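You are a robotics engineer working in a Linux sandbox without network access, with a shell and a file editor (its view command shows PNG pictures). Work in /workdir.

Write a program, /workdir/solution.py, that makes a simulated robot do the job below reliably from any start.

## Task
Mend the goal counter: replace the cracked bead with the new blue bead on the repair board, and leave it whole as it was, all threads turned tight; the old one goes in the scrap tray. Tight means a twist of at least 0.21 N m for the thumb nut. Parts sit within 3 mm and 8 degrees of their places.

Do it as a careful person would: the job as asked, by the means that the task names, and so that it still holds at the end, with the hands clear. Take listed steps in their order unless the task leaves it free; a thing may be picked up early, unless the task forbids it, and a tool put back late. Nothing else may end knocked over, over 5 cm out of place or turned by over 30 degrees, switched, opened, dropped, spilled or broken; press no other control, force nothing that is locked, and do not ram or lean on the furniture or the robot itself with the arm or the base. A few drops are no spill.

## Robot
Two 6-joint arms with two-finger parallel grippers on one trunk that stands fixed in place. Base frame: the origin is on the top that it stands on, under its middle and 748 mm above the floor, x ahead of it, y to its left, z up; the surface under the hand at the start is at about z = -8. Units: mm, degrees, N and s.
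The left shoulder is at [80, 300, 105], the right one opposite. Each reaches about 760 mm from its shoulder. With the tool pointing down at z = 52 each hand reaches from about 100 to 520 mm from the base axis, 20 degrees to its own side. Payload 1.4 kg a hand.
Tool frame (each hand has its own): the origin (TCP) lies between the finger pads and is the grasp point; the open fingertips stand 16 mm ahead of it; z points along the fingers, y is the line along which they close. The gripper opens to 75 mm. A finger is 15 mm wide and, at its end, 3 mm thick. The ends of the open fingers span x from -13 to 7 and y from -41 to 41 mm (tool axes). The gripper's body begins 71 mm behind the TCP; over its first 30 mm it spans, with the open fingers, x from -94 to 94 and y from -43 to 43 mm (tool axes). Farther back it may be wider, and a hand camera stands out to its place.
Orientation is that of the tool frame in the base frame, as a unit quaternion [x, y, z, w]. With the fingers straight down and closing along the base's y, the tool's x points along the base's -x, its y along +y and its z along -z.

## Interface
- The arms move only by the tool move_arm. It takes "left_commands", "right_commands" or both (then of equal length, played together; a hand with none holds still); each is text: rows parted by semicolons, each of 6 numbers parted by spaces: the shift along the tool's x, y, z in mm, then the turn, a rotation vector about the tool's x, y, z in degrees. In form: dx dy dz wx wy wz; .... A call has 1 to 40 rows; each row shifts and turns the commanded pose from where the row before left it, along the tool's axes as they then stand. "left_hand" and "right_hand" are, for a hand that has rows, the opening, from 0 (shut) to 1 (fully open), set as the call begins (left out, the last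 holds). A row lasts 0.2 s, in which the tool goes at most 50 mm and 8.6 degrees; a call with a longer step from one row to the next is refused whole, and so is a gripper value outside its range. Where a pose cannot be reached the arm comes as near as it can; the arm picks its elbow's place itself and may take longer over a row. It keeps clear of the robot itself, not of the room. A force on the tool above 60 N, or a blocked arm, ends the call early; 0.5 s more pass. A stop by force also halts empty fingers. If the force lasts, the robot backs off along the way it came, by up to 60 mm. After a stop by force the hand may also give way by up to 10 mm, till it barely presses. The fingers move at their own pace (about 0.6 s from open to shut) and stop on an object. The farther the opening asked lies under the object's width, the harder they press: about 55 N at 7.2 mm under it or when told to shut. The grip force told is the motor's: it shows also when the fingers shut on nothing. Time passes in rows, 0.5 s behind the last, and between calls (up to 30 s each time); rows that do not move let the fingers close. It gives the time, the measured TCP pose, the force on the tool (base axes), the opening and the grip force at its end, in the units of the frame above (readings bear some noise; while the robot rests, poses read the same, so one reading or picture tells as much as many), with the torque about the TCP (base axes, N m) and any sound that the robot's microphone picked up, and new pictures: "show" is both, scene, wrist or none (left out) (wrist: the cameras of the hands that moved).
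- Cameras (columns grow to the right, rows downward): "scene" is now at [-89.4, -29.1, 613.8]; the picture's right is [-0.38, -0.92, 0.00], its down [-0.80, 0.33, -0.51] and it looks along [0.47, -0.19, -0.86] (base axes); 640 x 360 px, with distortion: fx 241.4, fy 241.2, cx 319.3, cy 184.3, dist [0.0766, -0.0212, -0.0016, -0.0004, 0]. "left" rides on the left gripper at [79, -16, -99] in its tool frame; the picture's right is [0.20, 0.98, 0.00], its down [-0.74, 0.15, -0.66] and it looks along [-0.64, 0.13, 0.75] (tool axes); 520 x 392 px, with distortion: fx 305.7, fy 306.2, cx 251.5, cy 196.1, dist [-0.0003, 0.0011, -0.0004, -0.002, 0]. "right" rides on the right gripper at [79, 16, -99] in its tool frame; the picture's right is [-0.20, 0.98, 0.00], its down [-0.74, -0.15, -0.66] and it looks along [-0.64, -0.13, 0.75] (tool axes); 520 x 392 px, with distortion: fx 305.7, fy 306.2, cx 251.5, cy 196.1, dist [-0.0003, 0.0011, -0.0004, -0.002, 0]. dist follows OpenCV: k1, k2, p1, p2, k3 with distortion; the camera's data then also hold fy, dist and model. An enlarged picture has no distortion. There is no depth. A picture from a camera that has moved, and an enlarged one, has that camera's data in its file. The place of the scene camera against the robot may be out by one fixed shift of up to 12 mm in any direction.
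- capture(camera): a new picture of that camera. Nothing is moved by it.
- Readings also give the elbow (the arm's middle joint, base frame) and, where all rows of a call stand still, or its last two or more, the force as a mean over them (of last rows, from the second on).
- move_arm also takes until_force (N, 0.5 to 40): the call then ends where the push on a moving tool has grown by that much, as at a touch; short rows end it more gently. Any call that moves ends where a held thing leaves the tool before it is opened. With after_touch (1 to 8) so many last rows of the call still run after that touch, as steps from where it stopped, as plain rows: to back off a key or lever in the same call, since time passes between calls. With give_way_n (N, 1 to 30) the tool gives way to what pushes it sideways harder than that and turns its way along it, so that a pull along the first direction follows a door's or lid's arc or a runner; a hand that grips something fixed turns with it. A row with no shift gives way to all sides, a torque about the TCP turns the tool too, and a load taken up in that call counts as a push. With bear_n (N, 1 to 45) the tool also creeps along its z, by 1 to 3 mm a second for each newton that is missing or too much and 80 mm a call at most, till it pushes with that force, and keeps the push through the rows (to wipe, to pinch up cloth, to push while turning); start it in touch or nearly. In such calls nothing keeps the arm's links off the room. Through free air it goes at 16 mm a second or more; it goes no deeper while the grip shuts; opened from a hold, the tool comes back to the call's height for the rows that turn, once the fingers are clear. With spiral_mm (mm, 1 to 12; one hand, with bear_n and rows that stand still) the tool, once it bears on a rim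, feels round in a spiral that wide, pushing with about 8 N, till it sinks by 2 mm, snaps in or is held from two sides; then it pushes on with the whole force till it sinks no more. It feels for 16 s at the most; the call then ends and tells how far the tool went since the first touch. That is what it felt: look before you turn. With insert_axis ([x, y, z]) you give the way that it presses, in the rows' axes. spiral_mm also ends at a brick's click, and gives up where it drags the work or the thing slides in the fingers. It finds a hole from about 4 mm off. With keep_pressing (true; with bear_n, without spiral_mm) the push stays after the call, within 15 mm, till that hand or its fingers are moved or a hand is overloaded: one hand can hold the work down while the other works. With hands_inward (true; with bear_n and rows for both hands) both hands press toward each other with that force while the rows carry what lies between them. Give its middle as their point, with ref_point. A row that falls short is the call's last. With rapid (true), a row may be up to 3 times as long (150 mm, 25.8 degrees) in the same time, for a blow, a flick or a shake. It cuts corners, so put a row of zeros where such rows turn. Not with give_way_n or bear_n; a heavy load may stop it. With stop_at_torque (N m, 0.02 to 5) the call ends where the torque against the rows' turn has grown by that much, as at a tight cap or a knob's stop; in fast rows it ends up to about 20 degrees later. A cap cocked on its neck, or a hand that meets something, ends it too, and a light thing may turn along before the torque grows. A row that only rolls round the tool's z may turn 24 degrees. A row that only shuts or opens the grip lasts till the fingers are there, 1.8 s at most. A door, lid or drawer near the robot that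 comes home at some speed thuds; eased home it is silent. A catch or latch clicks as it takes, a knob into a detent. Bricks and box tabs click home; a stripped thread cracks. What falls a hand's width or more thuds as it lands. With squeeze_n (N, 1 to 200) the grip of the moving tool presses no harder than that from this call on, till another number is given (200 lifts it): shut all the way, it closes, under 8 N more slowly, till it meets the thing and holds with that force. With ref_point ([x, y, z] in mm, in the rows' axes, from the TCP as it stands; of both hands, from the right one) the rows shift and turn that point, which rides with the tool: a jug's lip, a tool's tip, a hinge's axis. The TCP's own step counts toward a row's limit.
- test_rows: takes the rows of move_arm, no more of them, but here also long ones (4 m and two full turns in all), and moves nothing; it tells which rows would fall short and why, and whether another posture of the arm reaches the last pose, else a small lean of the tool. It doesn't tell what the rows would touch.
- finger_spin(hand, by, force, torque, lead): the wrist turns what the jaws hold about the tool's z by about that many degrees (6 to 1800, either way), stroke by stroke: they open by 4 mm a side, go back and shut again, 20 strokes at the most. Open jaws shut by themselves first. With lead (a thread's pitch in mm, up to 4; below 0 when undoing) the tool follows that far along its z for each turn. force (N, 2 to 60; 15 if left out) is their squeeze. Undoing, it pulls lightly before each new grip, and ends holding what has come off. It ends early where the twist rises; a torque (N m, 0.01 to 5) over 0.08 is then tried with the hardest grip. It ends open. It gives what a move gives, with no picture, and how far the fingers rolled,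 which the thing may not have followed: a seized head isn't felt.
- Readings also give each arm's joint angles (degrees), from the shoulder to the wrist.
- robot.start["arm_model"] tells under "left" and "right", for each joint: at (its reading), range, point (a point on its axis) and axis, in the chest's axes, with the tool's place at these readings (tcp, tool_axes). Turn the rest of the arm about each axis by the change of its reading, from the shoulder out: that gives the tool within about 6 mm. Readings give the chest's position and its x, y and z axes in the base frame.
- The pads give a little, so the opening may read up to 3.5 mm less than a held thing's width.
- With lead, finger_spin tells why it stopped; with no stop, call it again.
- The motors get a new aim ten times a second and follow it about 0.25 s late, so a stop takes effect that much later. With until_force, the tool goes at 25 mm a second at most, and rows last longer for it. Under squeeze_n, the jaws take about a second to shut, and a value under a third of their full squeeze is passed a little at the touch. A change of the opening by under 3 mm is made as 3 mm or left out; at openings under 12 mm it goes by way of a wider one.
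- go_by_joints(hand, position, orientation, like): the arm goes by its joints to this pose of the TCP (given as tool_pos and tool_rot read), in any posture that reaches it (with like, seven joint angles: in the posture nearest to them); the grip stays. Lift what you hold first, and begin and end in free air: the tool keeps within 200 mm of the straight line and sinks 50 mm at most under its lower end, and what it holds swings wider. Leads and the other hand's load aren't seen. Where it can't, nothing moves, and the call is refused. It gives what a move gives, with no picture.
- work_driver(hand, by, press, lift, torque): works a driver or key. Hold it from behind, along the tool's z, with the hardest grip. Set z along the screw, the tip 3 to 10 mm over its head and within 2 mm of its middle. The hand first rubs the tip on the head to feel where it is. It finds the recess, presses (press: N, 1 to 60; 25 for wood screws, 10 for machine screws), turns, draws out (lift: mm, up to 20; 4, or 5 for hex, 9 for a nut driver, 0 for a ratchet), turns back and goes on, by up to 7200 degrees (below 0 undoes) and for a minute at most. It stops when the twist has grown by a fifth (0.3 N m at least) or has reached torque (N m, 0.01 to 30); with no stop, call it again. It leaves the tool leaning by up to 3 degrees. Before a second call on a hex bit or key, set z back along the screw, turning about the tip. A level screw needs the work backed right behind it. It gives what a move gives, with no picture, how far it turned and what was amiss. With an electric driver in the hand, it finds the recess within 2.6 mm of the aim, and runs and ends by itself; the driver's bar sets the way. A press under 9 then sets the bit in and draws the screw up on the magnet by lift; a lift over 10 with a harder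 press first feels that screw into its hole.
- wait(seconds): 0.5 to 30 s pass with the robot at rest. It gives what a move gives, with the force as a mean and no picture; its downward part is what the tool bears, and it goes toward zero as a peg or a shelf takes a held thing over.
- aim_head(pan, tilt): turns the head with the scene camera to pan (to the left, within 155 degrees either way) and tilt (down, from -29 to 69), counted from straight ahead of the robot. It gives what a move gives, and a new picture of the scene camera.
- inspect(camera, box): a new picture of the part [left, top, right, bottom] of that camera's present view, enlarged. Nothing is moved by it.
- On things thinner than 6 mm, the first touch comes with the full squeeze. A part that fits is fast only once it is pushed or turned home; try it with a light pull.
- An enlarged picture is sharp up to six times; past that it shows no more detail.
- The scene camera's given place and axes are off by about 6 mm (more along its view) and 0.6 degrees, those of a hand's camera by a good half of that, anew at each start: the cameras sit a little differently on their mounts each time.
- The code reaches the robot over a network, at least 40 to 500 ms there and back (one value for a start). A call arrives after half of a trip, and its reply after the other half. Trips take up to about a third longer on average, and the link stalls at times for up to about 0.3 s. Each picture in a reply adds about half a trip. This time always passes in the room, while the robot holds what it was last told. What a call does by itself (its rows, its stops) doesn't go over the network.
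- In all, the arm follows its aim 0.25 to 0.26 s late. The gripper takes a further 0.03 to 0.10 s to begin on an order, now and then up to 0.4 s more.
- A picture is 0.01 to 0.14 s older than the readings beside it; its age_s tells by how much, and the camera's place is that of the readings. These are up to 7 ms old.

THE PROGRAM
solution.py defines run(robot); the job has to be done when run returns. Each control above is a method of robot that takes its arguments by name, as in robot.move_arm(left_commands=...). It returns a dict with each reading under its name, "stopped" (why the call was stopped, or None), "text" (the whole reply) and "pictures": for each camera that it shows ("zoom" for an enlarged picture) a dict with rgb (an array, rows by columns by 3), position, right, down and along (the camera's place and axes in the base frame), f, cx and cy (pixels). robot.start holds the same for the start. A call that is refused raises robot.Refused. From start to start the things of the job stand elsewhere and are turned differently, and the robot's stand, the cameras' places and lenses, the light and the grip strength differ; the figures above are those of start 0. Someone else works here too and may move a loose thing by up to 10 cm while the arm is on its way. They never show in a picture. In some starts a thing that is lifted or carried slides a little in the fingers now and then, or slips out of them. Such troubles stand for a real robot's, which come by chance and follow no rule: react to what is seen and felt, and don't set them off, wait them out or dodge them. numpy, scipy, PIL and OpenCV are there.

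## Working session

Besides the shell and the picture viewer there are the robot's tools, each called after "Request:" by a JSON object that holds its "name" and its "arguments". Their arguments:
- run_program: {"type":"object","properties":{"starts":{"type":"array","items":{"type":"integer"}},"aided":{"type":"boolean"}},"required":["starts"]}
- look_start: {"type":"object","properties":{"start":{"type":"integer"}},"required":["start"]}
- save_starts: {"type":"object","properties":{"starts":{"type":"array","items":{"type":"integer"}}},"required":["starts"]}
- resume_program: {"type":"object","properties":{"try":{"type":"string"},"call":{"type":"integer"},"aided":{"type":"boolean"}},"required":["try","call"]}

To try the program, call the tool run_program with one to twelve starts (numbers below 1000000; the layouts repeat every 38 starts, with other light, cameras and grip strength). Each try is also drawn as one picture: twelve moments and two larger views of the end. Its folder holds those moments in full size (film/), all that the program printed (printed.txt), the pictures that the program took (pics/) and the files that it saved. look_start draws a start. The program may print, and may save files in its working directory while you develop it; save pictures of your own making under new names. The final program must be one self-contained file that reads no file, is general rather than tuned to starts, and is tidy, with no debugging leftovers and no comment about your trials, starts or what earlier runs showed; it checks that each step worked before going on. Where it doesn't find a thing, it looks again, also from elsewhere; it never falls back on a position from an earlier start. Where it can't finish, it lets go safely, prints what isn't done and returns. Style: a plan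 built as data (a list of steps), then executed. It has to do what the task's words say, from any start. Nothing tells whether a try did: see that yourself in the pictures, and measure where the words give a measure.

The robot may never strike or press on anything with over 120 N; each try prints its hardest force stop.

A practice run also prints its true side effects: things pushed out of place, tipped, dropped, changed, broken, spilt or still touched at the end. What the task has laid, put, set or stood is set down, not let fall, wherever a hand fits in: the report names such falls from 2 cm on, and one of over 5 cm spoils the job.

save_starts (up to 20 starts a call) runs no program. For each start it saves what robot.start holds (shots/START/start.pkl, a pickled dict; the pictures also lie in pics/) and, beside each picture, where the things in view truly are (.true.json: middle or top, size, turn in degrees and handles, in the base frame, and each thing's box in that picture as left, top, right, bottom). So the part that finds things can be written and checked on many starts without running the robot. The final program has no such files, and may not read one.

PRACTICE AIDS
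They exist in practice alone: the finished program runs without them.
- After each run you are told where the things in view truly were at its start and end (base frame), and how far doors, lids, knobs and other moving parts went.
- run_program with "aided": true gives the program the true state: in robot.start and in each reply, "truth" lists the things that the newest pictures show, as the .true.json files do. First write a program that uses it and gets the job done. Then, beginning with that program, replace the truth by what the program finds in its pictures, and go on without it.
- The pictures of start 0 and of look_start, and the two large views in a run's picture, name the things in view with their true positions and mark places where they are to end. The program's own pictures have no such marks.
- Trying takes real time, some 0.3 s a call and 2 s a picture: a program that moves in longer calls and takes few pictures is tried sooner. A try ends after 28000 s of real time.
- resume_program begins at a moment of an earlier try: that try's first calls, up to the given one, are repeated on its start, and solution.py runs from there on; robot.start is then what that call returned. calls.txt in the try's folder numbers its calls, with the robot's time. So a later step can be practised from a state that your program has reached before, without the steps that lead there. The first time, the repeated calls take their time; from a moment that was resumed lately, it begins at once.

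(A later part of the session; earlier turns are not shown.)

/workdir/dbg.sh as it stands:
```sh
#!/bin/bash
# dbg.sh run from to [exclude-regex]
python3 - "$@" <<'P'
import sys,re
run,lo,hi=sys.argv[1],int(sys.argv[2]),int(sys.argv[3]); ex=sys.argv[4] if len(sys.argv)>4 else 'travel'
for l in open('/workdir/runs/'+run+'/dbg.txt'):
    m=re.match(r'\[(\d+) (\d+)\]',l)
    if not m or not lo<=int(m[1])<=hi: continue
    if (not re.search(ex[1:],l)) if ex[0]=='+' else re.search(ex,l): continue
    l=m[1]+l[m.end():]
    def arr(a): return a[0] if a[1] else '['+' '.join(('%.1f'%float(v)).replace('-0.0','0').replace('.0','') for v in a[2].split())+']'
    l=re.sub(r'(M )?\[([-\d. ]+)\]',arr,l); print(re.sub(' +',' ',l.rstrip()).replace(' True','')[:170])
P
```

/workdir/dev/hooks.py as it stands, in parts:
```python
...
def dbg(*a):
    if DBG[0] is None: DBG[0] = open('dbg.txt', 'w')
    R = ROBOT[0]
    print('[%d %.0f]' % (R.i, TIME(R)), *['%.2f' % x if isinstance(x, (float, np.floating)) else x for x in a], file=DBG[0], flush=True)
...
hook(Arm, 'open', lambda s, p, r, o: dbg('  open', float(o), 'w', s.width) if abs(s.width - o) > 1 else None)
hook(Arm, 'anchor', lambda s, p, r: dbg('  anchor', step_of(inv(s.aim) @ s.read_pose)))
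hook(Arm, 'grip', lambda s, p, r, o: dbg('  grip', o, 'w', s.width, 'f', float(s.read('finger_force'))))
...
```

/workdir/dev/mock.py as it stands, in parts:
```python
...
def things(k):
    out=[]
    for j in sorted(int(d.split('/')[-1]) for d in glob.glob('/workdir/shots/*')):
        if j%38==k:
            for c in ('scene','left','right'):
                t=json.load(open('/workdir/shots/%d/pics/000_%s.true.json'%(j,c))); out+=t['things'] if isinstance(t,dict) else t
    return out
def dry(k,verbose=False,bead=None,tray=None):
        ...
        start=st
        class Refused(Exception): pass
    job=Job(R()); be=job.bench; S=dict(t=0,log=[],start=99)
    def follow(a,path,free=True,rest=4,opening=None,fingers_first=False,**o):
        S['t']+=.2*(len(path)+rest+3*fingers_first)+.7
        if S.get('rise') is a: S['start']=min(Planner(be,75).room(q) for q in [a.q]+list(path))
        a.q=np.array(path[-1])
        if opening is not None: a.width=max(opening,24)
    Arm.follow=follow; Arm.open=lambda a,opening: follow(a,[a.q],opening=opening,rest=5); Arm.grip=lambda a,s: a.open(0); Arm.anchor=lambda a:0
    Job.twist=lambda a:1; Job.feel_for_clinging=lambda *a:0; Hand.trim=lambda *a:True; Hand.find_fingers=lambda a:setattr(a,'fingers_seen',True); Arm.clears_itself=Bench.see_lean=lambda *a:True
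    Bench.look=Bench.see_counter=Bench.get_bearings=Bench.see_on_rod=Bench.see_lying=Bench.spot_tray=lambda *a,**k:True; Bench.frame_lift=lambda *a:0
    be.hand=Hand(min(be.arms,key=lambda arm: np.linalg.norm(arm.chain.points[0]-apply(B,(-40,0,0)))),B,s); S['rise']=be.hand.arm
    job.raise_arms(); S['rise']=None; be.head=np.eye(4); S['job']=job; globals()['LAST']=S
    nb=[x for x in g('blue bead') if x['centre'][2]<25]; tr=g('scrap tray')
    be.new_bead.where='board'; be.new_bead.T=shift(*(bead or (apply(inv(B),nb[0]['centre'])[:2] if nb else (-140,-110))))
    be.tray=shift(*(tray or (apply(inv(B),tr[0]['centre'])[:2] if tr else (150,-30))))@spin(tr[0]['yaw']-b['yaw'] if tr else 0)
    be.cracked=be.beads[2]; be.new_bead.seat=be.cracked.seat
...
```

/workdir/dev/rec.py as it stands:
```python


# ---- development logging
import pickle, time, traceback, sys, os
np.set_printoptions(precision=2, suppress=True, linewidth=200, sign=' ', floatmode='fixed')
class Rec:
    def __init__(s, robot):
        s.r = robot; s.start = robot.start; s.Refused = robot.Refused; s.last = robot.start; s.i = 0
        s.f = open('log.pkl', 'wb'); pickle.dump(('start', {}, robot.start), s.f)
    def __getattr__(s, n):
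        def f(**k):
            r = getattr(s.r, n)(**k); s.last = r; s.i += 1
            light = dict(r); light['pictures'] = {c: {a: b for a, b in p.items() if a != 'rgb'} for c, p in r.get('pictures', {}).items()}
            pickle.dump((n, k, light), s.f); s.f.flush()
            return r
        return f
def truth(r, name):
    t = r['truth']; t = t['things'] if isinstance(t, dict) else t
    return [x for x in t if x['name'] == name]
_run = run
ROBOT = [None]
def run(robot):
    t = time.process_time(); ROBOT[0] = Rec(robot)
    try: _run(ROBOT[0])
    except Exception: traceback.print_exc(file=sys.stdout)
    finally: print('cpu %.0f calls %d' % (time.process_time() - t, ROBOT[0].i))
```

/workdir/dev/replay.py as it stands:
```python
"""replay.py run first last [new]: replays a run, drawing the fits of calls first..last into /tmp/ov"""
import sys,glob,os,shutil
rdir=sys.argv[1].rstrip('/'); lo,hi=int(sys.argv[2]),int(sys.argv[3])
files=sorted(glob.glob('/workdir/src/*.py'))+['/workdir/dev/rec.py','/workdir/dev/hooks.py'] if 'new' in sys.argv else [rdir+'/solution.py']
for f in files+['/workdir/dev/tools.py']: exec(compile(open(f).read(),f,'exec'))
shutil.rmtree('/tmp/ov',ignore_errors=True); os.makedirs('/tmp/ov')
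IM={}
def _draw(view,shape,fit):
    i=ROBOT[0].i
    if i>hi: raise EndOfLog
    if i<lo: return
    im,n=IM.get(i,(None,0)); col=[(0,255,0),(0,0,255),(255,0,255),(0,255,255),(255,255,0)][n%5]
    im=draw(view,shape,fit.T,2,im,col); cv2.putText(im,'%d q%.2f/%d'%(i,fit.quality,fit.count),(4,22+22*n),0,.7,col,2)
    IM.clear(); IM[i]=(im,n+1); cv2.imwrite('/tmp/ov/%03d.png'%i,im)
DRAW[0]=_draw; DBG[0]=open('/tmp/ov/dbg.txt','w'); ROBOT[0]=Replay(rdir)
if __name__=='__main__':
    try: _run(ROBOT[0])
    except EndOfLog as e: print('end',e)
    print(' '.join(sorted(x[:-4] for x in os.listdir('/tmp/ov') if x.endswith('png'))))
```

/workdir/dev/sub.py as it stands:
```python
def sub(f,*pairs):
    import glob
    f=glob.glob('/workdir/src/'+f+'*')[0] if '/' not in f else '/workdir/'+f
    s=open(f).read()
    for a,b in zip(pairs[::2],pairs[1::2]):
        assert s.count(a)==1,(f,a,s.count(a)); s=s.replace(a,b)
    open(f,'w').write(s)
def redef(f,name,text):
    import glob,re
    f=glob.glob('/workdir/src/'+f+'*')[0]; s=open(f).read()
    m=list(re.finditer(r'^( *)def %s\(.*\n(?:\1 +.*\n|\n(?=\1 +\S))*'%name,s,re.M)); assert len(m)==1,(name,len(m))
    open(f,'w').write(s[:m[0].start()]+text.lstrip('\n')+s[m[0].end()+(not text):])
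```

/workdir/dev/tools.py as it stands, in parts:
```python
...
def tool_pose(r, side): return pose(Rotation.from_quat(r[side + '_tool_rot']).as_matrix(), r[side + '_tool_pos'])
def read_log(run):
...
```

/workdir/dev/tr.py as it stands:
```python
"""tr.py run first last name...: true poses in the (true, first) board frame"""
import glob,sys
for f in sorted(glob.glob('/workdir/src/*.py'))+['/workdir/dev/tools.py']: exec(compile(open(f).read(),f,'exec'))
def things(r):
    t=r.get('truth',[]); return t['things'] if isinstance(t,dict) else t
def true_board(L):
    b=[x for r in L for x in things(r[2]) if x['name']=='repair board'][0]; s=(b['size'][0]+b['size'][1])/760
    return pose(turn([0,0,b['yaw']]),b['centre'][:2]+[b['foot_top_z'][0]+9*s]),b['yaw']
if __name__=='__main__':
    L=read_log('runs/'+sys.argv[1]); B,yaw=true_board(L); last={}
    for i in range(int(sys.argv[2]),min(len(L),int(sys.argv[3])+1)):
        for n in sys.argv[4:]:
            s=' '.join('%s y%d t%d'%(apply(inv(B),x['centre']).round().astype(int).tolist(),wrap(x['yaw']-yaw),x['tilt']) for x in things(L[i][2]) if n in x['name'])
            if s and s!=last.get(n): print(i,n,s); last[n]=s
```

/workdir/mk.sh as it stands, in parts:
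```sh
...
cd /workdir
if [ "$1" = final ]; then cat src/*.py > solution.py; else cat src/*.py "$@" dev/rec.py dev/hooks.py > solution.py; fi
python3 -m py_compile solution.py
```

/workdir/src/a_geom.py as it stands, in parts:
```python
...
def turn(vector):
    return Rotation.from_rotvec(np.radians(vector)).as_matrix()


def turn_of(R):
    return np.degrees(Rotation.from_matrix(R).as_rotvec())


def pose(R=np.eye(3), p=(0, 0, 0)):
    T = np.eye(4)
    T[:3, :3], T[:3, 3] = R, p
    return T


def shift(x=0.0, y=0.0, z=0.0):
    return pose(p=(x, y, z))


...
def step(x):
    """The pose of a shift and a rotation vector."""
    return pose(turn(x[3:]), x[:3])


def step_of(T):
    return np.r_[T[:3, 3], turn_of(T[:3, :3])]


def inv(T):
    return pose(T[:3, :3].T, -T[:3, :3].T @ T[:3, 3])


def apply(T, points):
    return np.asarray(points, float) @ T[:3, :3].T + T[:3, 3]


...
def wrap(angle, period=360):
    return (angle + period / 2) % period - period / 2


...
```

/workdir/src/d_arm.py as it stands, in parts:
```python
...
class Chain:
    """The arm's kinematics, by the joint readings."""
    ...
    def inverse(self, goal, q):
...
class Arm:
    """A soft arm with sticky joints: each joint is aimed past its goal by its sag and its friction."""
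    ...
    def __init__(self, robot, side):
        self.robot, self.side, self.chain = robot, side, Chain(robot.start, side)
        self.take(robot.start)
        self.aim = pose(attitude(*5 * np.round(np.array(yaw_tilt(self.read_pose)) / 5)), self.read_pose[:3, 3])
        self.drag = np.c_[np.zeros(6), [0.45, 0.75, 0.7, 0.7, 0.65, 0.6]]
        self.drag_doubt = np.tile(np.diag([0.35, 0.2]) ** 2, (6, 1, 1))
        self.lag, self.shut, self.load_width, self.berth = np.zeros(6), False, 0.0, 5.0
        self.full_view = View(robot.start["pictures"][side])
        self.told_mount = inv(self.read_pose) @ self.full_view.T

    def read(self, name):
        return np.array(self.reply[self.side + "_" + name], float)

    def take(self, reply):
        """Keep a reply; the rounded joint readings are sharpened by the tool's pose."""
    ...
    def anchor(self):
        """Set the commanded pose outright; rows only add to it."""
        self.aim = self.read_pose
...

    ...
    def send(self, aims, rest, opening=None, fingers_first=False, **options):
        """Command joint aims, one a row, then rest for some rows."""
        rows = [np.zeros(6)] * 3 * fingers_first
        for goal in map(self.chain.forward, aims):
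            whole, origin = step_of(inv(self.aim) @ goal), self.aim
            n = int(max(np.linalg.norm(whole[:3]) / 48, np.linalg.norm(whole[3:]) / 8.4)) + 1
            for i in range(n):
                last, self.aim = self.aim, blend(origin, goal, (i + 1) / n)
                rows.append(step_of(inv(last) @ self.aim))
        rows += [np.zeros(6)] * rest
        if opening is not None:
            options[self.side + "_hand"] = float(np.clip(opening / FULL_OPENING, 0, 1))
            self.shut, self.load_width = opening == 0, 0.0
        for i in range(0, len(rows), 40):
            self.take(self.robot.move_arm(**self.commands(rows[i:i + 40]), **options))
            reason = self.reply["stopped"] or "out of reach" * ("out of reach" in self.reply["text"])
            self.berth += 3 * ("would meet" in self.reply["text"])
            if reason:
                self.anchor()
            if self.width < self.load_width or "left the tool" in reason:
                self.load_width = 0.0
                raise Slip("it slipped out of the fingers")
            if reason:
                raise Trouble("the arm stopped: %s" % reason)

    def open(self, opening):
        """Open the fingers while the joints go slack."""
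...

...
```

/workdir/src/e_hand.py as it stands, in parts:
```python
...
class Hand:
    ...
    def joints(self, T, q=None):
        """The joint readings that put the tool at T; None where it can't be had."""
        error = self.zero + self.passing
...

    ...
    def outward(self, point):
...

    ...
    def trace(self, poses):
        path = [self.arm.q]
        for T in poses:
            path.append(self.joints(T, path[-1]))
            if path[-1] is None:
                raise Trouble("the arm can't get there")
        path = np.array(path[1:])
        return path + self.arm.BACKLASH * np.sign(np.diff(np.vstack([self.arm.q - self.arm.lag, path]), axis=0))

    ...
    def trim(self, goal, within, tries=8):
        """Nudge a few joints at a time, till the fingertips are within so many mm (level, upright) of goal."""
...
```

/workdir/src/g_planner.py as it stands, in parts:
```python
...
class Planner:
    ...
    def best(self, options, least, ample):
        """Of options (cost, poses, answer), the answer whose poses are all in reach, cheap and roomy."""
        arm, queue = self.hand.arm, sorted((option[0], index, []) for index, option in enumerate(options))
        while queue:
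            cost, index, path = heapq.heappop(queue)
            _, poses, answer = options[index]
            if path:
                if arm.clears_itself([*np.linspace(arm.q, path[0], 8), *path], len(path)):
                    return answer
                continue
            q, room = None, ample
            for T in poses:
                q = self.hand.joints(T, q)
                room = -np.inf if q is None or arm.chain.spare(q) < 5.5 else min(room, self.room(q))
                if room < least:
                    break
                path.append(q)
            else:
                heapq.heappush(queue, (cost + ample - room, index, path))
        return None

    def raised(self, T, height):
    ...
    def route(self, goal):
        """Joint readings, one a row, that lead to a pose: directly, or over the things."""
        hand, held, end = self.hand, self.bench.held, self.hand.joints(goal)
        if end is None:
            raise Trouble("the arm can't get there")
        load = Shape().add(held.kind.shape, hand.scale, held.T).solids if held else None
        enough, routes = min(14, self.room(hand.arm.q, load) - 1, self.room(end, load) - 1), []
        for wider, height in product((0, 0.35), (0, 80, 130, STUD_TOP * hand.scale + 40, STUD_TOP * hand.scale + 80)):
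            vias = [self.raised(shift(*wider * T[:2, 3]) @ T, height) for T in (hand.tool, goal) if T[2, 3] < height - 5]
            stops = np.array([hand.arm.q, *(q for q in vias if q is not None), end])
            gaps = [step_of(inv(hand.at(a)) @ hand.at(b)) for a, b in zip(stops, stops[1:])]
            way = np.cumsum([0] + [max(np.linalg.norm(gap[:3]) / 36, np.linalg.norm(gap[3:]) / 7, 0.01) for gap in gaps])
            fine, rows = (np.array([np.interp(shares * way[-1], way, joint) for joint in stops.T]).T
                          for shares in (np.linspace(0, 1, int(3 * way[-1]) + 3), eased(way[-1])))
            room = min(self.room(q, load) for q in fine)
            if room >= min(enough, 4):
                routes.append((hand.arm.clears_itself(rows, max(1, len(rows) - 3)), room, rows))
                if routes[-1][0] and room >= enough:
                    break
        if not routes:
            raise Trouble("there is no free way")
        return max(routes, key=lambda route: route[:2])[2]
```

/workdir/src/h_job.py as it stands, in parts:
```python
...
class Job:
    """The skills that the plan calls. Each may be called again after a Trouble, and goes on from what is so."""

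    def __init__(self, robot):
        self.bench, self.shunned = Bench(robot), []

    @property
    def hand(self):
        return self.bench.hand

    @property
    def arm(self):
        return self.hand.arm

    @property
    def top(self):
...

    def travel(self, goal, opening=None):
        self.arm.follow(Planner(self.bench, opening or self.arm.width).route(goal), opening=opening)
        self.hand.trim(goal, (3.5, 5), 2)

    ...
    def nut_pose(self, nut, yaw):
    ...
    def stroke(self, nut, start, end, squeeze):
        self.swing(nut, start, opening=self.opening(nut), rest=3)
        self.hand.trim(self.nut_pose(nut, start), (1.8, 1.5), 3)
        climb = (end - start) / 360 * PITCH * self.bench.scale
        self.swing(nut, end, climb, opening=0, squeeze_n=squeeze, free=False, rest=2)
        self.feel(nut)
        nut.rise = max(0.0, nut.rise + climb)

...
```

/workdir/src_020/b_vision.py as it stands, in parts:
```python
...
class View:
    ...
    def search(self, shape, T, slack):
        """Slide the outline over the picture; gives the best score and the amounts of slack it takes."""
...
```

```bash
cd /workdir && ./dbg.sh 023_start23 335 413 | grep -v locate | cut -c1-120 | tail -48; python3 - <<'E'
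import sys; sys.path.insert(0,'/workdir/dev')
from tr import *
L=read_log('runs/023_start23')
for j in range(414,425):
    rows=np.array([r.split() for r in L[j][1]['left_commands'].split(';')],float)
    print(j,len(rows),rows.sum(0),L[j][2]['left_joint angles'],L[j][2]['left_contact_force'])
E
```

```text
338 trim False n5 [-1.1 0.9 0.8]
339 grip 30 w 28.90 f 30.30
340 glide [-138 41 49.7] y74 t32 miss [-1.6 -0.8 -1.5] F [0.4 -0.4 -0.9] w 28.90
342 held thumb nut q0.24/82 d [-1.6 -2.4 1.8 -0.4 -0.3 0] at [-3.8 -4.7 182.1 -0.6 -0.8 -0.6]
343 glide [-1.2 -1.8 185.5] y90 t32 miss [-1.7 -1.9 -3] F [0.6 0.9 0.6] w 28.90
344 held thumb nut q0.45/81 d [-0.7 -0.1 0 -0.8 -0.2 0] at [-2.5 -2.2 164.3 -1.6 0.2 0.1]
345 trim n1 [0.1 -0.5 0.7]
346 glide [-0.5 -2 172.4] y90 t33 miss [0.2 -1.9 1.8] F [0.6 -1.1 0.8] w 28.90
347 glide [-0.5 -2 171] y90 t33 miss [0.3 -1.4 2.3] F [-0.9 -0.1 3.4] w 28.90
349 on rod thumb nut q0.39/109 rise 6.43 -> 7.94 [0 0.1 -0.3 0]
350 glide [0 -4.2 174.1] y90 t30 miss [0.1 0 3.3] F [-1 0.8 -2.6] w 42.90
352 stroke 111->-9 got -9.1 w 30.00 f 10.50 M [ 0.01 -0.06 0.06] off [-0.3 -0.2 0.3] rise 7.60
354 stroke 111->-9 got -8.9 w 30.00 f 10.20 M [-0.03 -0.08 0.09] off [-0.6 0.8 0.3] rise 7.26
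355 on rod thumb nut q0.36/72 rise 7.26 -> 7.07 [0.1 0.4 -0.1 0.2]
357 stroke 111->-9 got -9.1 w 30.00 f 10.80 M [-0.06 -0.05 0.01] off [0 0.5 0.4] rise 6.73
359 stroke 111->-9 got -9.3 w 30.00 f 11.10 M [ 0.04 -0.04 0.08] off [0 0.6 0.1] rise 6.39
361 stroke 111->-9 got -9.1 w 30.00 f 10.80 M [-0.02 -0.07 0.07] off [0.8 0.8 0.5] rise 6.05
363 stroke 111->-9 got -8.9 w 30.00 f 10.90 M [-0.03 -0.10 0.04] off [0.1 0.1 -0.1] rise 5.71
364 on rod thumb nut q0.37/76 rise 5.71 -> 5.58 [0 0.4 -0.1 0.1]
366 stroke 111->-9 got -9.4 w 30.00 f 11.00 M [-0.01 -0.02 0.10] off [0.3 1.3 0.4] rise 5.24
368 stroke 111->-9 got -9.2 w 30.00 f 10.80 M [-0.01 -0.13 0.07] off [0.3 0.7 -0.1] rise 4.90
370 stroke 111->-9 got -9.2 w 30.00 f 10.60 M [ 0.00 -0.09 0.06] off [0.8 2.2 1] rise 4.56
372 stroke 111->-9 got -9.6 w 30.00 f 10.60 M [-0.02 -0.06 0.04] off [1.1 0.8 -0.2] rise 4.22
373 on rod thumb nut q0.47/75 rise 4.22 -> 4.30 [0 0.3 -0.1 0.1]
375 stroke 111->-9 got -9.3 w 30.00 f 9.50 M [-0.03 -0.08 0.04] off [0.2 0.6 0.6] rise 3.96
377 stroke 111->-9 got -9.2 w 30.00 f 10.20 M [-0.01 -0.05 0.05] off [-0.1 1.2 0.3] rise 3.62
379 stroke 111->-9 got -9.2 w 30.00 f 10.40 M [-0.03 -0.09 0.07] off [0.5 1 -0.5] rise 3.28
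381 stroke 111->-9 got -9.1 w 30.00 f 10.90 M [-0.04 -0.07 0.01] off [0.1 1.1 -1] rise 2.94
382 on rod thumb nut q0.43/75 rise 2.94 -> 2.95 [0.1 0.3 -0.1 0.1]
384 stroke 111->-9 got -9.1 w 30.00 f 10.90 M [-0.05 -0.07 0.03] off [0.3 0.7 -0.3] rise 2.61
388 trim False n3 [-2.9 -1.6 -4.1]
389 stroke 111->-9 got -9.1 w 30.00 f 10.10 M [-0.03 -0.08 0.04] off [-1.4 2.2 -0.6] rise 2.27
391 trim n1 [-0.7 0.7 1.3]
392 stroke 111->-9 got -9.2 w 30.00 f 11.00 M [ 0.02 -0.12 0.06] off [2 -0.6 1.1] rise 1.93
394 trim n1 [-0.2 0.1 0.6]
395 stroke 111->-9 got -9.0 w 30.00 f 9.80 M [ 0.02 -0.06 0.05] off [0.9 -0.7 0.7] rise 1.59
396 on rod thumb nut q0.42/75 rise 1.59 -> 1.45 [0 0.1 0 0.1]
398 stroke 111->-9 got -9.0 w 30.00 f 11.90 M [ 0.06 -0.12 0.05] off [-1.6 1.6 -0.5] rise 1.11
400 stroke 111->-9 got -9.2 w 30.00 f 10.70 M [ 0.01 -0.10 0.03] off [0.5 0.9 -0.2] rise 0.77
404 trim False n3 [-0.9 -0.3 -0.6]
405 stroke 111->-9 got -9.5 w 30.00 f 10.90 M [ 0.03 -0.11 0.04] off [-0.2 1.2 -0.6] rise 0.43
407 trim n1 [-1.1 -0.6 -0.4]
408 stroke 111->-9 got -9.9 w 28.10 f 5.60 M [-0.04 -0.06 0.05] off [4.4 -1.5 0.3] rise 0.09
410 on rod thumb nut q0.27/84 rise 0.09 -> -1.06 [-0.1 0 0 0]
410 == tighten thumb nut
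413 on rod thumb nut q0.39/102 rise -1.06 -> 0.42 [0.1 -0.3 0.1 0.1]
414 10 [ 1.93 -3.86 -2.02 -4.45  1.48 -4.47] [36.5, 8.4, 0.0, 84.5, 71.5, 62.2, -59.8] [1.3, -1.3, 1.4]
415 22 [ -2.70  -4.35   2.16 -49.78   1.06 -84.70] [50.1, 4.5, 0.0, 88.3, 66.7, 111.2, 43.8] [-1.9, 1.8, 2.9]
416 5 [-3.48  2.01  9.87  0.28  0.36 -0.23] [49.6, 4.5, 0.0, 88.4, 66.4, 111.3, 43.4] [-4.7, 1.8, 7.2]
417 5 [-3.85 -0.85  1.40  0.22 -0.53 -1.73] [49.3, 4.5, 0.0, 88.3, 66.4, 110.6, 43.4] [-5.1, 1.5, 6.2]
418 5 [ 0.07 -1.01 -0.08 -0.46 -0.67  0.36] [49.3, 4.5, 0.0, 88.3, 66.4, 110.7, 43.5] [-5.1, 1.9, 5.1]
419 5 [-0.00 -0.04  0.58 -0.04 -0.07  0.59] [49.3, 4.6, 0.0, 88.2, 66.5, 110.7, 43.5] [-4.9, 3.6, 5.4]
420 5 [-1.01 -0.31 -0.99  0.08 -0.20 -0.67] [49.3, 4.6, 0.0, 88.2, 66.5, 110.7, 43.6] [-4.1, 1.7, 6.5]
421 5 [ 0.21 -0.27  0.54  0.01  0.03  0.56] [49.3, 4.6, 0.0, 88.2, 66.5, 110.7, 43.6] [-4.1, 1.4, 6.4]
422 5 [-0.23 -0.20  0.66 -0.09 -0.08  0.01] [49.3, 4.6, 0.0, 88.2, 66.5, 110.7, 43.6] [-5.2, 1.3, 5.2]
423 5 [-0.23 -0.18  0.66 -0.05 -0.06 -0.02] [49.3, 4.6, 0.0, 88.2, 66.4, 110.7, 43.6] [-5.7, 0.6, 5.0]
424 6 [  9.00   8.94 -14.14   0.40   2.40   0.59] [49.5, 4.6, 0.0, 88.1, 65.9, 109.9, 43.7] [-2.2, -1.3, 4.1]
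```

```bash
cd /workdir && cat > /tmp/t.py <<'E'
import sys,glob,os
sys.argv=['x','runs/023_start23','900','900']; __name__='x'; exec(open('/workdir/dev/replay.py').read())
_f=Arm.follow
def f(s,path,*a,**k):
    _f(s,path,*a,**k); i=ROBOT[0].i
    if 380<=i<=392 or 400<=i<=416:
        qa=s.chain.inverse(s.aim,s.q)
        _print(i,'w%.0f'%s.width,'F',s.read('contact_force').round(1).tolist(),'miss',(s.q-path[-1]).round(1).tolist(),'aim-q',(qa-s.q).round(1).tolist(),'d0',s.drag[:,0].round(1).tolist())
Arm.follow=f; _print=print; print=lambda *a,**k:0
try: _run(ROBOT[0])
except EndOfLog: pass
E
python3 /tmp/t.py;  python3 dev/tr.py 023_start23 383 392 'thumb nut' | tr '\n' ';'; python3 dev/tr.py 023_start23 400 418 'thumb nut' | tr '\n' ';'
```

```text
380 w43 F [-0.9, 2.0, -2.2] miss [0.1, -0.1, 0.2, 0.1, -0.1, 0.2] aim-q [0.4, 2.1, -2.9, 1.5, 0.8, 1.1] d0 [0.0, 0.9, -1.5, 0.5, 0.0, 0.7]
381 w30 F [-2.2, 0.0, 0.1] miss [-0.1, 0.6, -0.5, 0.3, 0.1, 0.1] aim-q [-0.3, 1.5, -2.2, 1.2, -0.8, 0.2] d0 [0.0, 0.9, -1.5, 0.5, 0.0, 0.7]
383 w43 F [-1.9, 2.2, -1.8] miss [-0.0, -0.3, 0.6, -0.4, 0.0, -0.2] aim-q [0.4, 2.4, -3.4, 1.9, 0.8, 1.3] d0 [0.0, 1.1, -1.5, 0.9, 0.0, 0.8]
384 w30 F [-2.5, -1.4, 0.4] miss [-0.1, 1.0, -1.1, 1.0, -0.2, 0.2] aim-q [-0.3, 1.4, -1.8, 0.9, -0.5, 0.3] d0 [0.0, 1.1, -1.5, 0.9, 0.0, 0.8]
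385 w43 F [0.4, 2.6, -1.3] miss [-0.0, 0.2, 0.2, 0.2, -0.2, 0.0] aim-q [0.4, 2.2, -3.1, 1.7, 1.0, 1.3] d0 [0.0, 0.9, -1.5, 0.7, 0.2, 0.8]
386 w43 F [-1.0, 1.1, -0.8] miss [-0.2, -0.1, -0.3, 0.1, -0.0, -0.1] aim-q [0.2, 1.0, -2.6, 0.6, 1.0, 0.9] d0 [0.0, 0.9, -1.4, 0.7, 0.2, 0.8]
387 w43 F [0.5, -0.6, 2.9] miss [0.1, -0.0, 1.2, -0.7, 0.0, 0.0] aim-q [0.4, 1.0, -1.2, 0.3, 0.2, 0.8] d0 [0.0, 0.9, -1.5, 1.0, 0.2, 0.8]
388 w43 F [-0.3, -0.4, -1.0] miss [-0.2, -0.0, 0.9, 0.1, 0.0, 0.3] aim-q [0.2, 1.0, -3.4, 1.6, 1.0, 0.9] d0 [0.0, 0.9, -1.5, 1.0, 0.2, 0.7]
389 w30 F [-1.7, -0.5, -0.9] miss [-0.3, 0.7, -0.7, 0.6, 0.2, -0.1] aim-q [-0.1, 1.5, -1.9, 1.1, -0.7, 0.4] d0 [0.0, 0.9, -1.5, 1.0, 0.2, 0.7]
390 w43 F [-0.4, 1.8, -1.8] miss [-0.2, -0.3, 0.7, -0.2, -0.0, -0.2] aim-q [0.5, 2.4, -3.3, 1.9, 1.0, 1.3] d0 [0.1, 1.1, -1.5, 1.1, 0.2, 0.8]
391 w43 F [-0.5, 1.3, -1.4] miss [-0.0, 0.0, -0.3, 0.2, 0.3, 0.1] aim-q [0.1, 1.1, -2.5, 0.2, -0.9, 0.7] d0 [0.1, 1.1, -1.4, 1.1, 0.2, 0.8]
392 w30 F [-2.0, 0.0, 0.0] miss [0.1, 0.7, -1.1, 0.8, -0.4, 0.4] aim-q [-0.4, 1.7, -1.6, 1.1, -0.2, 0.0] d0 [0.1, 1.1, -1.4, 1.1, 0.2, 0.8]
400 w30 F [-2.1, -0.1, 0.7] miss [0.0, 0.7, -0.8, 0.6, 0.0, 0.2] aim-q [-0.4, 1.7, -2.2, 1.2, -0.7, 0.2] d0 [0.0, 1.1, -1.5, 1.1, 0.1, 0.8]
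401 w43 F [-0.6, 1.5, -1.4] miss [-0.1, 0.1, 0.3, -0.0, -0.3, -0.1] aim-q [0.5, 2.3, -3.3, 1.8, 1.1, 1.3] d0 [0.1, 1.1, -1.5, 1.1, 0.3, 0.8]
402 w43 F [-0.6, 0.7, -1.5] miss [-0.1, -0.0, -0.5, 0.7, 0.1, 0.0] aim-q [0.2, 1.1, -2.5, 1.1, 1.0, 0.8] d0 [0.1, 1.1, -1.3, 0.8, 0.2, 0.8]
403 w43 F [1.0, -1.2, 4.3] miss [0.1, -0.1, 0.7, -0.0, 0.1, -0.0] aim-q [0.4, 1.2, -0.6, 0.2, 0.1, 0.8] d0 [0.1, 1.1, -1.5, 0.9, 0.2, 0.8]
404 w43 F [0.2, 0.4, -0.3] miss [-0.1, -0.1, 0.2, -0.0, -0.0, 0.2] aim-q [0.2, 1.1, -2.8, 0.9, 0.3, 1.1] d0 [0.1, 1.1, -1.5, 0.9, 0.2, 0.8]
405 w30 F [-2.9, 1.0, 0.7] miss [-0.1, 0.6, -0.7, 0.6, -0.0, -0.3] aim-q [-0.2, 1.7, -2.0, 0.9, -0.6, 0.7] d0 [0.1, 1.1, -1.5, 0.9, 0.2, 0.8]
406 w43 F [-0.9, 2.2, -1.5] miss [-0.1, -0.0, 0.6, -0.5, -0.0, -0.2] aim-q [0.5, 2.3, -3.2, 2.0, 1.1, 1.4] d0 [0.1, 1.1, -1.5, 1.2, 0.3, 0.9]
407 w43 F [0.4, 0.1, -0.8] miss [-0.0, -0.1, 0.2, 0.1, -0.0, 0.1] aim-q [0.2, 1.1, -2.9, 1.8, 0.3, 1.2] d0 [0.1, 1.1, -1.5, 1.2, 0.3, 0.9]
408 w28 F [-2.2, -0.9, 0.9] miss [0.1, 0.6, -0.6, 0.3, -1.3, -0.2] aim-q [-0.4, 1.8, -2.2, 1.5, 0.8, 0.6] d0 [0.1, 1.1, -1.5, 1.2, 0.3, 0.9]
414 w43 F [1.3, -1.3, 1.4] miss [-0.0, -0.2, 0.6, 0.5, -0.8, -0.5] aim-q [0.6, 0.0, -0.8, -0.0, 1.9, 1.8] d0 [0.1, 1.2, -1.5, 0.9, 0.8, 1.2]
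415 w43 F [-1.9, 1.8, 2.9] miss [0.6, -0.5, -0.0, 2.5, -0.1, 0.2] aim-q [-0.0, 2.8, -2.5, -0.7, 1.9, 1.5] d0 [-0.3, 1.5, -1.5, 0.4, 0.9, 1.1]
416 w43 F [-4.7, 1.8, 7.2] miss [0.5, -0.4, 0.0, 2.2, 0.1, -0.1] aim-q [-1.1, 3.2, -1.5, -2.4, 0.9, 0.6] d0 [-0.5, 1.5, -1.5, 0.0, 0.9, 1.1]
383 thumb nut [0, 0, 156] y17 t0;384 thumb nut [-1, 3, 156] y-103 t1;385 thumb nut [0, 0, 155] y-103 t0;389 thumb nut [-1, 4, 156] y137 t2;390 thumb nut [0, 0, 155] y137 t0;392 thumb nut [0, 2, 155] y17 t1;400 thumb nut [-1, 2, 154] y18 t1;401 thumb nut [0, 0, 154] y18 t0;403 thumb nut [1, 0, 154] y18 t0;404 thumb nut [0, 0, 154] y18 t0;405 thumb nut [-1, 2, 154] y-102 t1;406 thumb nut [0, 0, 153] y-102 t0;408 thumb nut [-7, 1, 154] y-172 t3;411 thumb nut [0, 0, 153] y-172 t0;415 thumb nut [3, 6, 155] y-172 t3;416 thumb nut [2, 8, 155] y-172 t3;
```

```bash
cd /workdir && cat > dev/drag.py <<'E'
import sys,glob,os
run=sys.argv[1]; every=int(sys.argv[2]); sys.argv=['x','runs/'+run,'900','900']; __name__='x'; RUN=run; exec(open('/workdir/dev/replay.py').read())
_f=Arm.follow; last=[-99]; out=[]
def f(s,path,*a,**k):
    _f(s,path,*a,**k); i=ROBOT[0].i
    if i-last[0]>=every and i>6: last[0]=i; out.append('%d:'%i+','.join('%.0f'%(10*v) for v in s.drag[:,0]).replace('-0','0'))
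Arm.follow=f; _print=print; print=lambda *a,**k:0
try: _run(ROBOT[0])
except EndOfLog: pass
_print(RUN,' '.join(out))
E
python3 dev/drag.py 023_start23 14 & python3 dev/drag.py 023_start18 30; wait; python3 dev/drag.py 023_start32 30 & python3 dev/drag.py 023_start26 30; wait
```

```text
023_start23 9:-2,-2,-2,0,-2,-3 23:1,-2,-1,0,-2,-1 38:0,-3,0,-1,0,0 52:1,0,-2,1,1,0 66:0,1,-5,1,-3,-2 80:-1,0,-4,3,-4,-2 94:1,0,-2,-1,-1,1 108:1,2,-7,3,-1,-1 122:-3,-1,-9,-1,-7,-6 136:0,3,-6,3,0,-1 150:-1,2,-5,2,-2,0 167:2,4,-11,6,2,3 181:-1,2,-5,2,-5,-4 195:1,2,-11,4,-2,1 209:1,5,-10,8,4,2 224:-1,9,-14,7,5,4 238:0,6,-14,7,0,2 252:2,4,-10,4,4,3 267:1,1,-9,4,-3,0 284:-3,5,-7,2,-4,-1 299:3,4,-10,5,4,5 313:-1,3,-12,3,3,3 328:-1,5,-12,6,3,4 343:2,1,-11,4,6,7 357:-1,7,-14,4,0,6 371:1,7,-14,5,1,6 385:0,9,-15,7,2,8 399:0,11,-15,11,1,8 414:1,12,-15,9,8,12 428:-5,15,-15,0,9,12 443:-1,1,-2,0,0,2 459:1,-2,-3,2,2,2
023_start18 11:-1,-1,-2,1,1,6 41:-1,0,1,-2,0,-1 71:0,-1,1,-4,-1,0 101:0,-1,2,-4,-1,-3 131:0,1,-1,-2,-2,-2 162:2,-4,-2,-2,2,2 193:-1,-1,0,-2,0,-1 223:-1,0,-2,1,-1,-2 257:-2,-1,-1,-2,-2,-4 287:-1,2,-4,0,1,0 317:-1,3,-6,1,0,2 349:1,5,-9,0,1,1 379:-3,6,-8,0,1,-3 409:-6,5,-9,0,0,-6 439:-9,5,-10,1,-1,-6 469:-9,5,-10,1,-1,-6 499:-10,8,-12,6,-2,-9
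023_start32 9:-1,-1,-2,1,4,3 39:-1,-1,0,1,-1,-1 69:2,1,-3,1,1,0 99:-1,-4,-1,3,1,-4 129:0,-5,1,4,2,0 160:0,-6,1,2,2,0 190:0,-2,3,-2,1,0 221:-8,-2,-2,4,-4,-9 252:0,-3,1,3,1,-1 282:3,-4,0,3,4,3 313:1,-4,-1,2,0,1 344:2,-3,-1,3,2,3 374:0,-5,0,5,4,3 404:0,-6,-2,6,2,3 435:-1,-2,-4,10,-1,0
023_start26 10:-1,1,0,0,-1,5 60:-1,-2,1,-2,-1,-1 98:0,-1,-1,-2,2,1 128:-5,-1,2,-6,1,-5 159:-3,3,2,-9,2,-2 190:-6,1,6,-8,-1,-7 220:-6,1,11,-11,2,-5 254:-8,-1,13,-13,-5,-6 285:-5,-8,11,-12,1,-9 315:-3,-3,11,-13,2,-3 345:-5,-4,11,-10,2,-4 375:-5,1,9,-12,0,-2 405:-10,-2,11,-15,-1,-6 435:-4,0,8,-14,0,-5 477:-5,-5,10,-11,-1,-3 507:-7,-5,11,-9,-2,-7 560:-2,-6,11,-7,-1,-7 590:2,-1,2,-2,-1,0
```

```bash
cd /workdir && cat > /tmp/t.py <<'E'
import sys; sys.path.insert(0,'/workdir/dev')
from tr import *
for run,side in (('023_start23','left'),('023_start26','right')):
  L=read_log('runs/'+run); ch=Chain(L[0][2],side)
  for name,f in {'exact':lambda r:r,'0.1':lambda r:r.round(1),'0.01':lambda r:r.round(2),'.1/.01':lambda r:np.r_[r[:3].round(1),r[3:].round(2)],'.01/.1':lambda r:np.r_[r[:3].round(2),r[3:].round(1)]}.items():
    aim=None; E=[]
    for i,(n,k,r) in enumerate(L[:425]):
        if n=='go_by_joints' and k['hand']==side: aim=pose(Rotation.from_quat(k['orientation']).as_matrix(),k['position'])
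        if n=='move_arm' and aim is not None and side+'_commands' in k:
            for row in k[side+'_commands'].split(';'): aim=aim@step(f(np.array(row.split(),float)))
            T=tool_pose(r,side); E.append(np.r_[(aim-T)[:3,3],turn_of(aim[:3,:3]@T[:3,:3].T)])
    E=np.array(E); print(run,name,*[e.mean(0).round(1).tolist() for e in np.array_split(E,8)[1::2]])
E
python3 /tmp/t.py
```

```text
023_start23 exact [1.4, -2.4, 2.1, -0.1, 0.1, -0.0] [1.1, -1.5, 2.4, -0.1, -0.1, 0.1] [1.6, -2.6, 2.4, -0.3, -0.2, 0.2] [7.8, -5.2, 0.3, 0.0, -0.6, 1.2]
023_start23 0.1 [0.3, -1.8, 1.5, 3.5, -4.4, 0.2] [9.9, 9.5, 0.6, 5.7, -5.8, 2.4] [5.4, 4.2, 2.9, 5.6, -7.0, 1.3] [5.0, -0.1, -0.4, 10.6, -8.4, -1.4]
023_start23 0.01 [1.5, -2.4, 1.8, -0.1, 0.1, -0.0] [1.2, -1.5, 2.0, -0.1, -0.2, 0.0] [1.6, -2.7, 2.0, -0.2, -0.3, -0.1] [7.7, -5.4, -0.2, 0.2, -0.7, 0.6]
023_start23 .1/.01 [1.0, -1.4, 1.0, -0.1, 0.1, -0.0] [1.0, 0.2, 1.0, -0.1, -0.2, 0.0] [0.9, -1.1, 1.3, -0.2, -0.3, -0.1] [5.2, -1.6, -1.4, 0.2, -0.7, 0.6]
023_start23 .01/.1 [0.7, -2.8, 2.2, 3.5, -4.4, 0.2] [10.1, 7.7, 1.6, 5.7, -5.8, 2.4] [6.1, 2.5, 3.6, 5.6, -7.0, 1.3] [7.4, -4.0, 0.7, 10.6, -8.4, -1.4]
023_start26 exact [4.1, -1.2, 1.1, 0.0, -0.3, 0.0] [1.2, -3.4, -5.0, -0.0, 0.1, -0.2] [0.6, -2.2, -5.5, -0.0, -0.2, -0.2] [1.5, -2.7, -3.7, 0.0, -0.6, -0.1]
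023_start26 0.1 [1.8, 1.7, 2.3, 1.0, -2.0, 1.3] [4.3, 1.1, -0.2, 0.7, -4.6, 0.4] [2.8, 1.8, -2.5, 1.1, -4.5, -0.3] [1.2, 0.4, -1.1, 1.1, -5.0, -0.3]
023_start26 0.01 [4.1, -1.2, 1.1, 0.1, -0.3, 0.1] [1.0, -3.2, -4.9, 0.1, 0.2, -0.0] [0.4, -2.2, -5.5, 0.1, -0.1, -0.0] [1.6, -2.7, -4.0, 0.2, -0.4, 0.0]
023_start26 .1/.01 [2.7, 0.8, 2.1, 0.1, -0.3, 0.1] [-0.5, -0.6, -0.7, 0.1, 0.2, -0.0] [-0.1, 0.3, -1.0, 0.1, -0.1, -0.0] [1.0, -0.1, 0.6, 0.2, -0.4, 0.0]
023_start26 .01/.1 [3.3, -0.2, 1.3, 1.0, -2.0, 1.3] [6.2, -1.4, -4.4, 0.7, -4.6, 0.4] [3.7, -0.6, -7.1, 1.1, -4.5, -0.3] [2.1, -2.1, -5.7, 1.1, -5.0, -0.3]
```

```bash
cd /workdir && cat > /tmp/e.py <<'E'
exec(open('dev/sub.py').read())
redef('d','anchor','''    def anchor(self, after_rows=0):
        """Set the commanded pose outright: rows only add to it, and their small errors add up too."""
        if self.rows_added >= after_rows:
            goal = self.read_pose
            self.take(self.robot.go_by_joints(hand=self.side, position=self.read("tool_pos").tolist(),
                                              orientation=self.read("tool_rot").tolist(),
                                              like=self.read("joint angles").tolist()))
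            self.aim, self.rows_added = goal, 0
''')
sub('d','''        self.lag, self.shut, self.load_width, self.berth = np.zeros(6), False, 0.0, 5.0
''','''        self.lag, self.rows_added, self.berth = np.zeros(6), 0, 5.0
        self.shut, self.load_width = False, 0.0
''','''        rows += [np.zeros(6)] * rest
''','''        rows += [np.zeros(6)] * rest
        self.rows_added += len(rows)
''','''            if reason:
                self.anchor()
''','''            if reason:
                self.aim = self.read_pose
                self.anchor()
''')
sub('g','[*np.linspace(arm.q, path[0], 8), *path]','[*np.linspace(arm.q, path[0], 8)[1:-1], *path]')
redef('g','raised','')
sub('g','''            vias = [self.raised(shift(*wider * T[:2, 3]) @ T, height) for T in (hand.tool, goal) if T[2, 3] < height - 5]
''','''            vias = [hand.joints_tipped(shift(*wider * T[:2, 3], height - T[2, 3]) @ T)
                    for T in (hand.tool, goal) if T[2, 3] < height - 5]
''')
sub('e','''    @property
    def foot(self):''','''    def joints_tipped(self, T, q=None):
        """As joints, but with the fingers tipped outward as far as the wrist demands."""
        across = turn([0, 0, self.outward(T[:3, 3])]) @ [0, -1, 0]
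        for angle in (0, 1, 2, 4, 6, 9, 12, 16, 20, 25, 30, 36, 42):
            found = self.joints(pose(turn(angle * across) @ T[:3, :3], T[:3, 3]), q)
            if found is not None:
                return found
        return None

    @property
    def foot(self):''','path.append(self.joints(T, path[-1]))','path.append(self.joints_tipped(T, path[-1]))')
sub('h','''    def travel(self, goal, opening=None):
''','''    def travel(self, goal, opening=None):
        self.arm.anchor(after_rows=150)
''','''        self.hand.trim(self.nut_pose(nut, start), (1.8, 1.5), 3)
''','''        self.arm.anchor(after_rows=200)
        self.hand.trim(self.nut_pose(nut, start), (1.8, 1.5), 3)
''')
sub('dev/mock.py','Arm.anchor=lambda a:0','Arm.anchor=lambda a,**k:0')
sub('dev/hooks.py',"lambda s, p, r: dbg('  anchor', step_of(inv(s.aim) @ s.read_pose)))","lambda s, p, r, **k: dbg('  anchor', step_of(inv(s.aim) @ s.read_pose)) if s.rows_added == 0 and abs(step_of(inv(s.aim) @ s.read_pose)).max() > 1 else None)")
E
python3 /tmp/e.py; cat > dev/moves.py <<'E'
import sys,re; sys.path.insert(0,'/workdir/dev')
from tr import *
for r in sorted(x for p in sys.argv[1:] for x in glob.glob('runs/%s*'%p)):
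    if not os.path.exists(r+'/dbg.txt'): continue
    L=read_log(r); B,yaw=true_board(L)
    for l in open(r+'/dbg.txt'):
        m=re.match(r'\[(\d+) \d+\] !! \w+ (the (.*) is not where it was|it slipped)',l)
        if not m: continue
        i=int(m[1]); P=lambda j:[(x['name'],apply(inv(B),x['centre']),wrap(x['yaw']-yaw),x['tilt']) for x in things(L[j][2]) if re.search('bead|bumper|bracket|nut',x['name'])]
        before=[x for j in range(max(0,i-(60 if m[3] else 3)),i-(3 if m[3] else 1)) for x in P(j)]; after=[x for j in range(i,min(len(L),i+2)) for x in P(j)]
        new={x[0]:x for x in after if all(y[0]!=x[0] or np.linalg.norm(x[1]-y[1])>8 for y in before)}
        for n,x in new.items():
            old=[y for y in before if y[0]==n and (y[1][2]<15 or not m[3])]
            if old: o=old[-1]; print(r[5:],i,'MOVE' if m[3] else 'SLIP',n,o[1].round().tolist(),'->',x[1].round().tolist(),'d%.0f'%np.linalg.norm((x[1]-o[1])[:2]),'dyaw %d tilt %d'%(wrap(x[2]-o[2]),x[3]))
E
python3 dev/moves.py 015 016 017 019 02
```

```text
016_start3 263 MOVE thumb nut [-127.0, 39.0, 7.0] -> [-135.0, 91.0, 7.0] d53 dyaw -2 tilt 0
019_start1 332 SLIP end bracket [0.0, 9.0, 129.0] -> [-7.0, 3.0, 131.0] d10 dyaw 1 tilt 4
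019_start1 332 SLIP thumb nut [-0.0, 1.0, 142.0] -> [-8.0, -7.0, 144.0] d11 dyaw -4 tilt 4
019_start1 350 SLIP rubber bumper [-1.0, 1.0, 99.0] -> [-6.0, -5.0, 101.0] d8 dyaw 0 tilt 5
019_start1 350 SLIP end bracket [0.0, 9.0, 129.0] -> [-7.0, 3.0, 132.0] d10 dyaw 0 tilt 5
019_start1 350 SLIP thumb nut [-0.0, 1.0, 142.0] -> [-8.0, -8.0, 144.0] d12 dyaw -1 tilt 5
019_start1 358 SLIP end bracket [0.0, 9.0, 129.0] -> [-6.0, 3.0, 131.0] d9 dyaw 0 tilt 4
019_start1 358 SLIP thumb nut [-0.0, 1.0, 142.0] -> [-6.0, -7.0, 144.0] d11 dyaw -1 tilt 4
019_start12 220 MOVE blue bead [-147.0, 44.0, 7.0] -> [-125.0, 109.0, 7.0] d68 dyaw 1 tilt 0
019_start5 349 SLIP end bracket [-0.0, 9.0, 131.0] -> [-7.0, 3.0, 133.0] d9 dyaw 1 tilt 4
019_start5 349 SLIP thumb nut [0.0, 0.0, 144.0] -> [-8.0, -7.0, 146.0] d11 dyaw -11 tilt 4
019_start5 381 SLIP thumb nut [0.0, 0.0, 144.0] -> [-3.0, -8.0, 145.0] d8 dyaw 0 tilt 3
019_start7 221 MOVE blue bead [-205.0, 44.0, 7.0] -> [-221.0, 2.0, 7.0] d45 dyaw 1 tilt 0
019_start9 136 SLIP white bead [0.0, -2.0, 192.0] -> [167.0, 70.0, 7.0] d181 dyaw 22 tilt 0
019_start9 427 SLIP end bracket [1.0, 9.0, 143.0] -> [-7.0, 8.0, 144.0] d8 dyaw 0 tilt 3
019_start9 427 SLIP thumb nut [0.0, -1.0, 157.0] -> [-8.0, -2.0, 158.0] d8 dyaw 0 tilt 3
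019_start9 435 SLIP thumb nut [0.0, 0.0, 157.0] -> [-8.0, -2.0, 158.0] d8 dyaw 0 tilt 3
019_start9 443 SLIP end bracket [1.0, 9.0, 143.0] -> [-7.0, 9.0, 144.0] d8 dyaw 0 tilt 3
019_start9 443 SLIP thumb nut [0.0, 0.0, 157.0] -> [-8.0, -1.0, 158.0] d8 dyaw 0 tilt 3
019_start9 459 SLIP thumb nut [0.0, -1.0, 157.0] -> [-7.0, -5.0, 158.0] d8 dyaw -1 tilt 3
020_start15 183 SLIP blue bead [208.0, -59.0, 7.0] -> [-51.0, -78.0, 7.0] d259 dyaw 78 tilt 0
020_start16 78 SLIP thumb nut [3.0, -3.0, 191.0] -> [-114.0, 26.0, 7.0] d120 dyaw -19 tilt 0
020_start19 216 MOVE white bead [-50.0, -75.0, 6.0] -> [-98.0, -22.0, 6.0] d71 dyaw 1 tilt 0
020_start19 341 SLIP end bracket [0.0, 9.0, 130.0] -> [-8.0, 2.0, 132.0] d11 dyaw 2 tilt 5
020_start19 341 SLIP thumb nut [0.0, 0.0, 143.0] -> [-9.0, -8.0, 144.0] d12 dyaw -50 tilt 5
020_start20 99 SLIP thumb nut [0.0, -2.0, 194.0] -> [88.0, 27.0, 7.0] d92 dyaw -66 tilt 0
020_start21 79 SLIP thumb nut [1.0, 0.0, 147.0] -> [8.0, -8.0, 148.0] d11 dyaw -2 tilt 4
020_start21 117 SLIP blue bead [1.0, -1.0, 75.0] -> [3.0, -9.0, 76.0] d8 dyaw 1 tilt 3
020_start21 117 SLIP white bead [0.0, -1.0, 88.0] -> [3.0, -9.0, 89.0] d9 dyaw 1 tilt 3
020_start21 117 SLIP rubber bumper [0.0, -1.0, 99.0] -> [3.0, -10.0, 100.0] d9 dyaw 1 tilt 3
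020_start21 117 SLIP end bracket [-0.0, 8.0, 128.0] -> [3.0, -3.0, 130.0] d11 dyaw 1 tilt 3
020_start21 117 SLIP thumb nut [0.0, -1.0, 147.0] -> [3.0, -12.0, 148.0] d11 dyaw -8 tilt 3
020_start21 126 SLIP thumb nut [2.0, -5.0, 147.0] -> [5.0, -13.0, 148.0] d9 dyaw 0 tilt 3
020_start21 135 SLIP white bead [3.0, -5.0, 88.0] -> [6.0, -13.0, 89.0] d9 dyaw -1 tilt 3
020_start21 135 SLIP rubber bumper [3.0, -5.0, 99.0] -> [6.0, -13.0, 100.0] d9 dyaw 0 tilt 3
020_start21 135 SLIP end bracket [3.0, 4.0, 128.0] -> [6.0, -6.0, 130.0] d10 dyaw 1 tilt 3
020_start21 135 SLIP thumb nut [3.0, -5.0, 147.0] -> [6.0, -16.0, 148.0] d11 dyaw 0 tilt 3
020_start6 176 MOVE blue bead [179.0, 95.0, 7.0] -> [-48.0, -99.0, 7.0] d298 dyaw -139 tilt 0
023_start18 280 MOVE white bead [-138.0, 32.0, 7.0] -> [-120.0, 84.0, 7.0] d55 dyaw 0 tilt 0
023_start23 432 SLIP thumb nut [0.0, 8.0, 155.0] -> [1.0, 0.0, 153.0] d8 dyaw 0 tilt 0
023_start25 353 MOVE end bracket [103.0, 84.0, 7.0] -> [48.0, 106.0, 7.0] d59 dyaw 3 tilt 0
023_start30 271 SLIP blue bead [-185.0, 107.0, 7.0] -> [-131.0, 39.0, 7.0] d87 dyaw 177 tilt 0
023_start30 498 SLIP thumb nut [0.0, 0.0, 147.0] -> [-8.0, -2.0, 148.0] d8 dyaw -12 tilt 4
```

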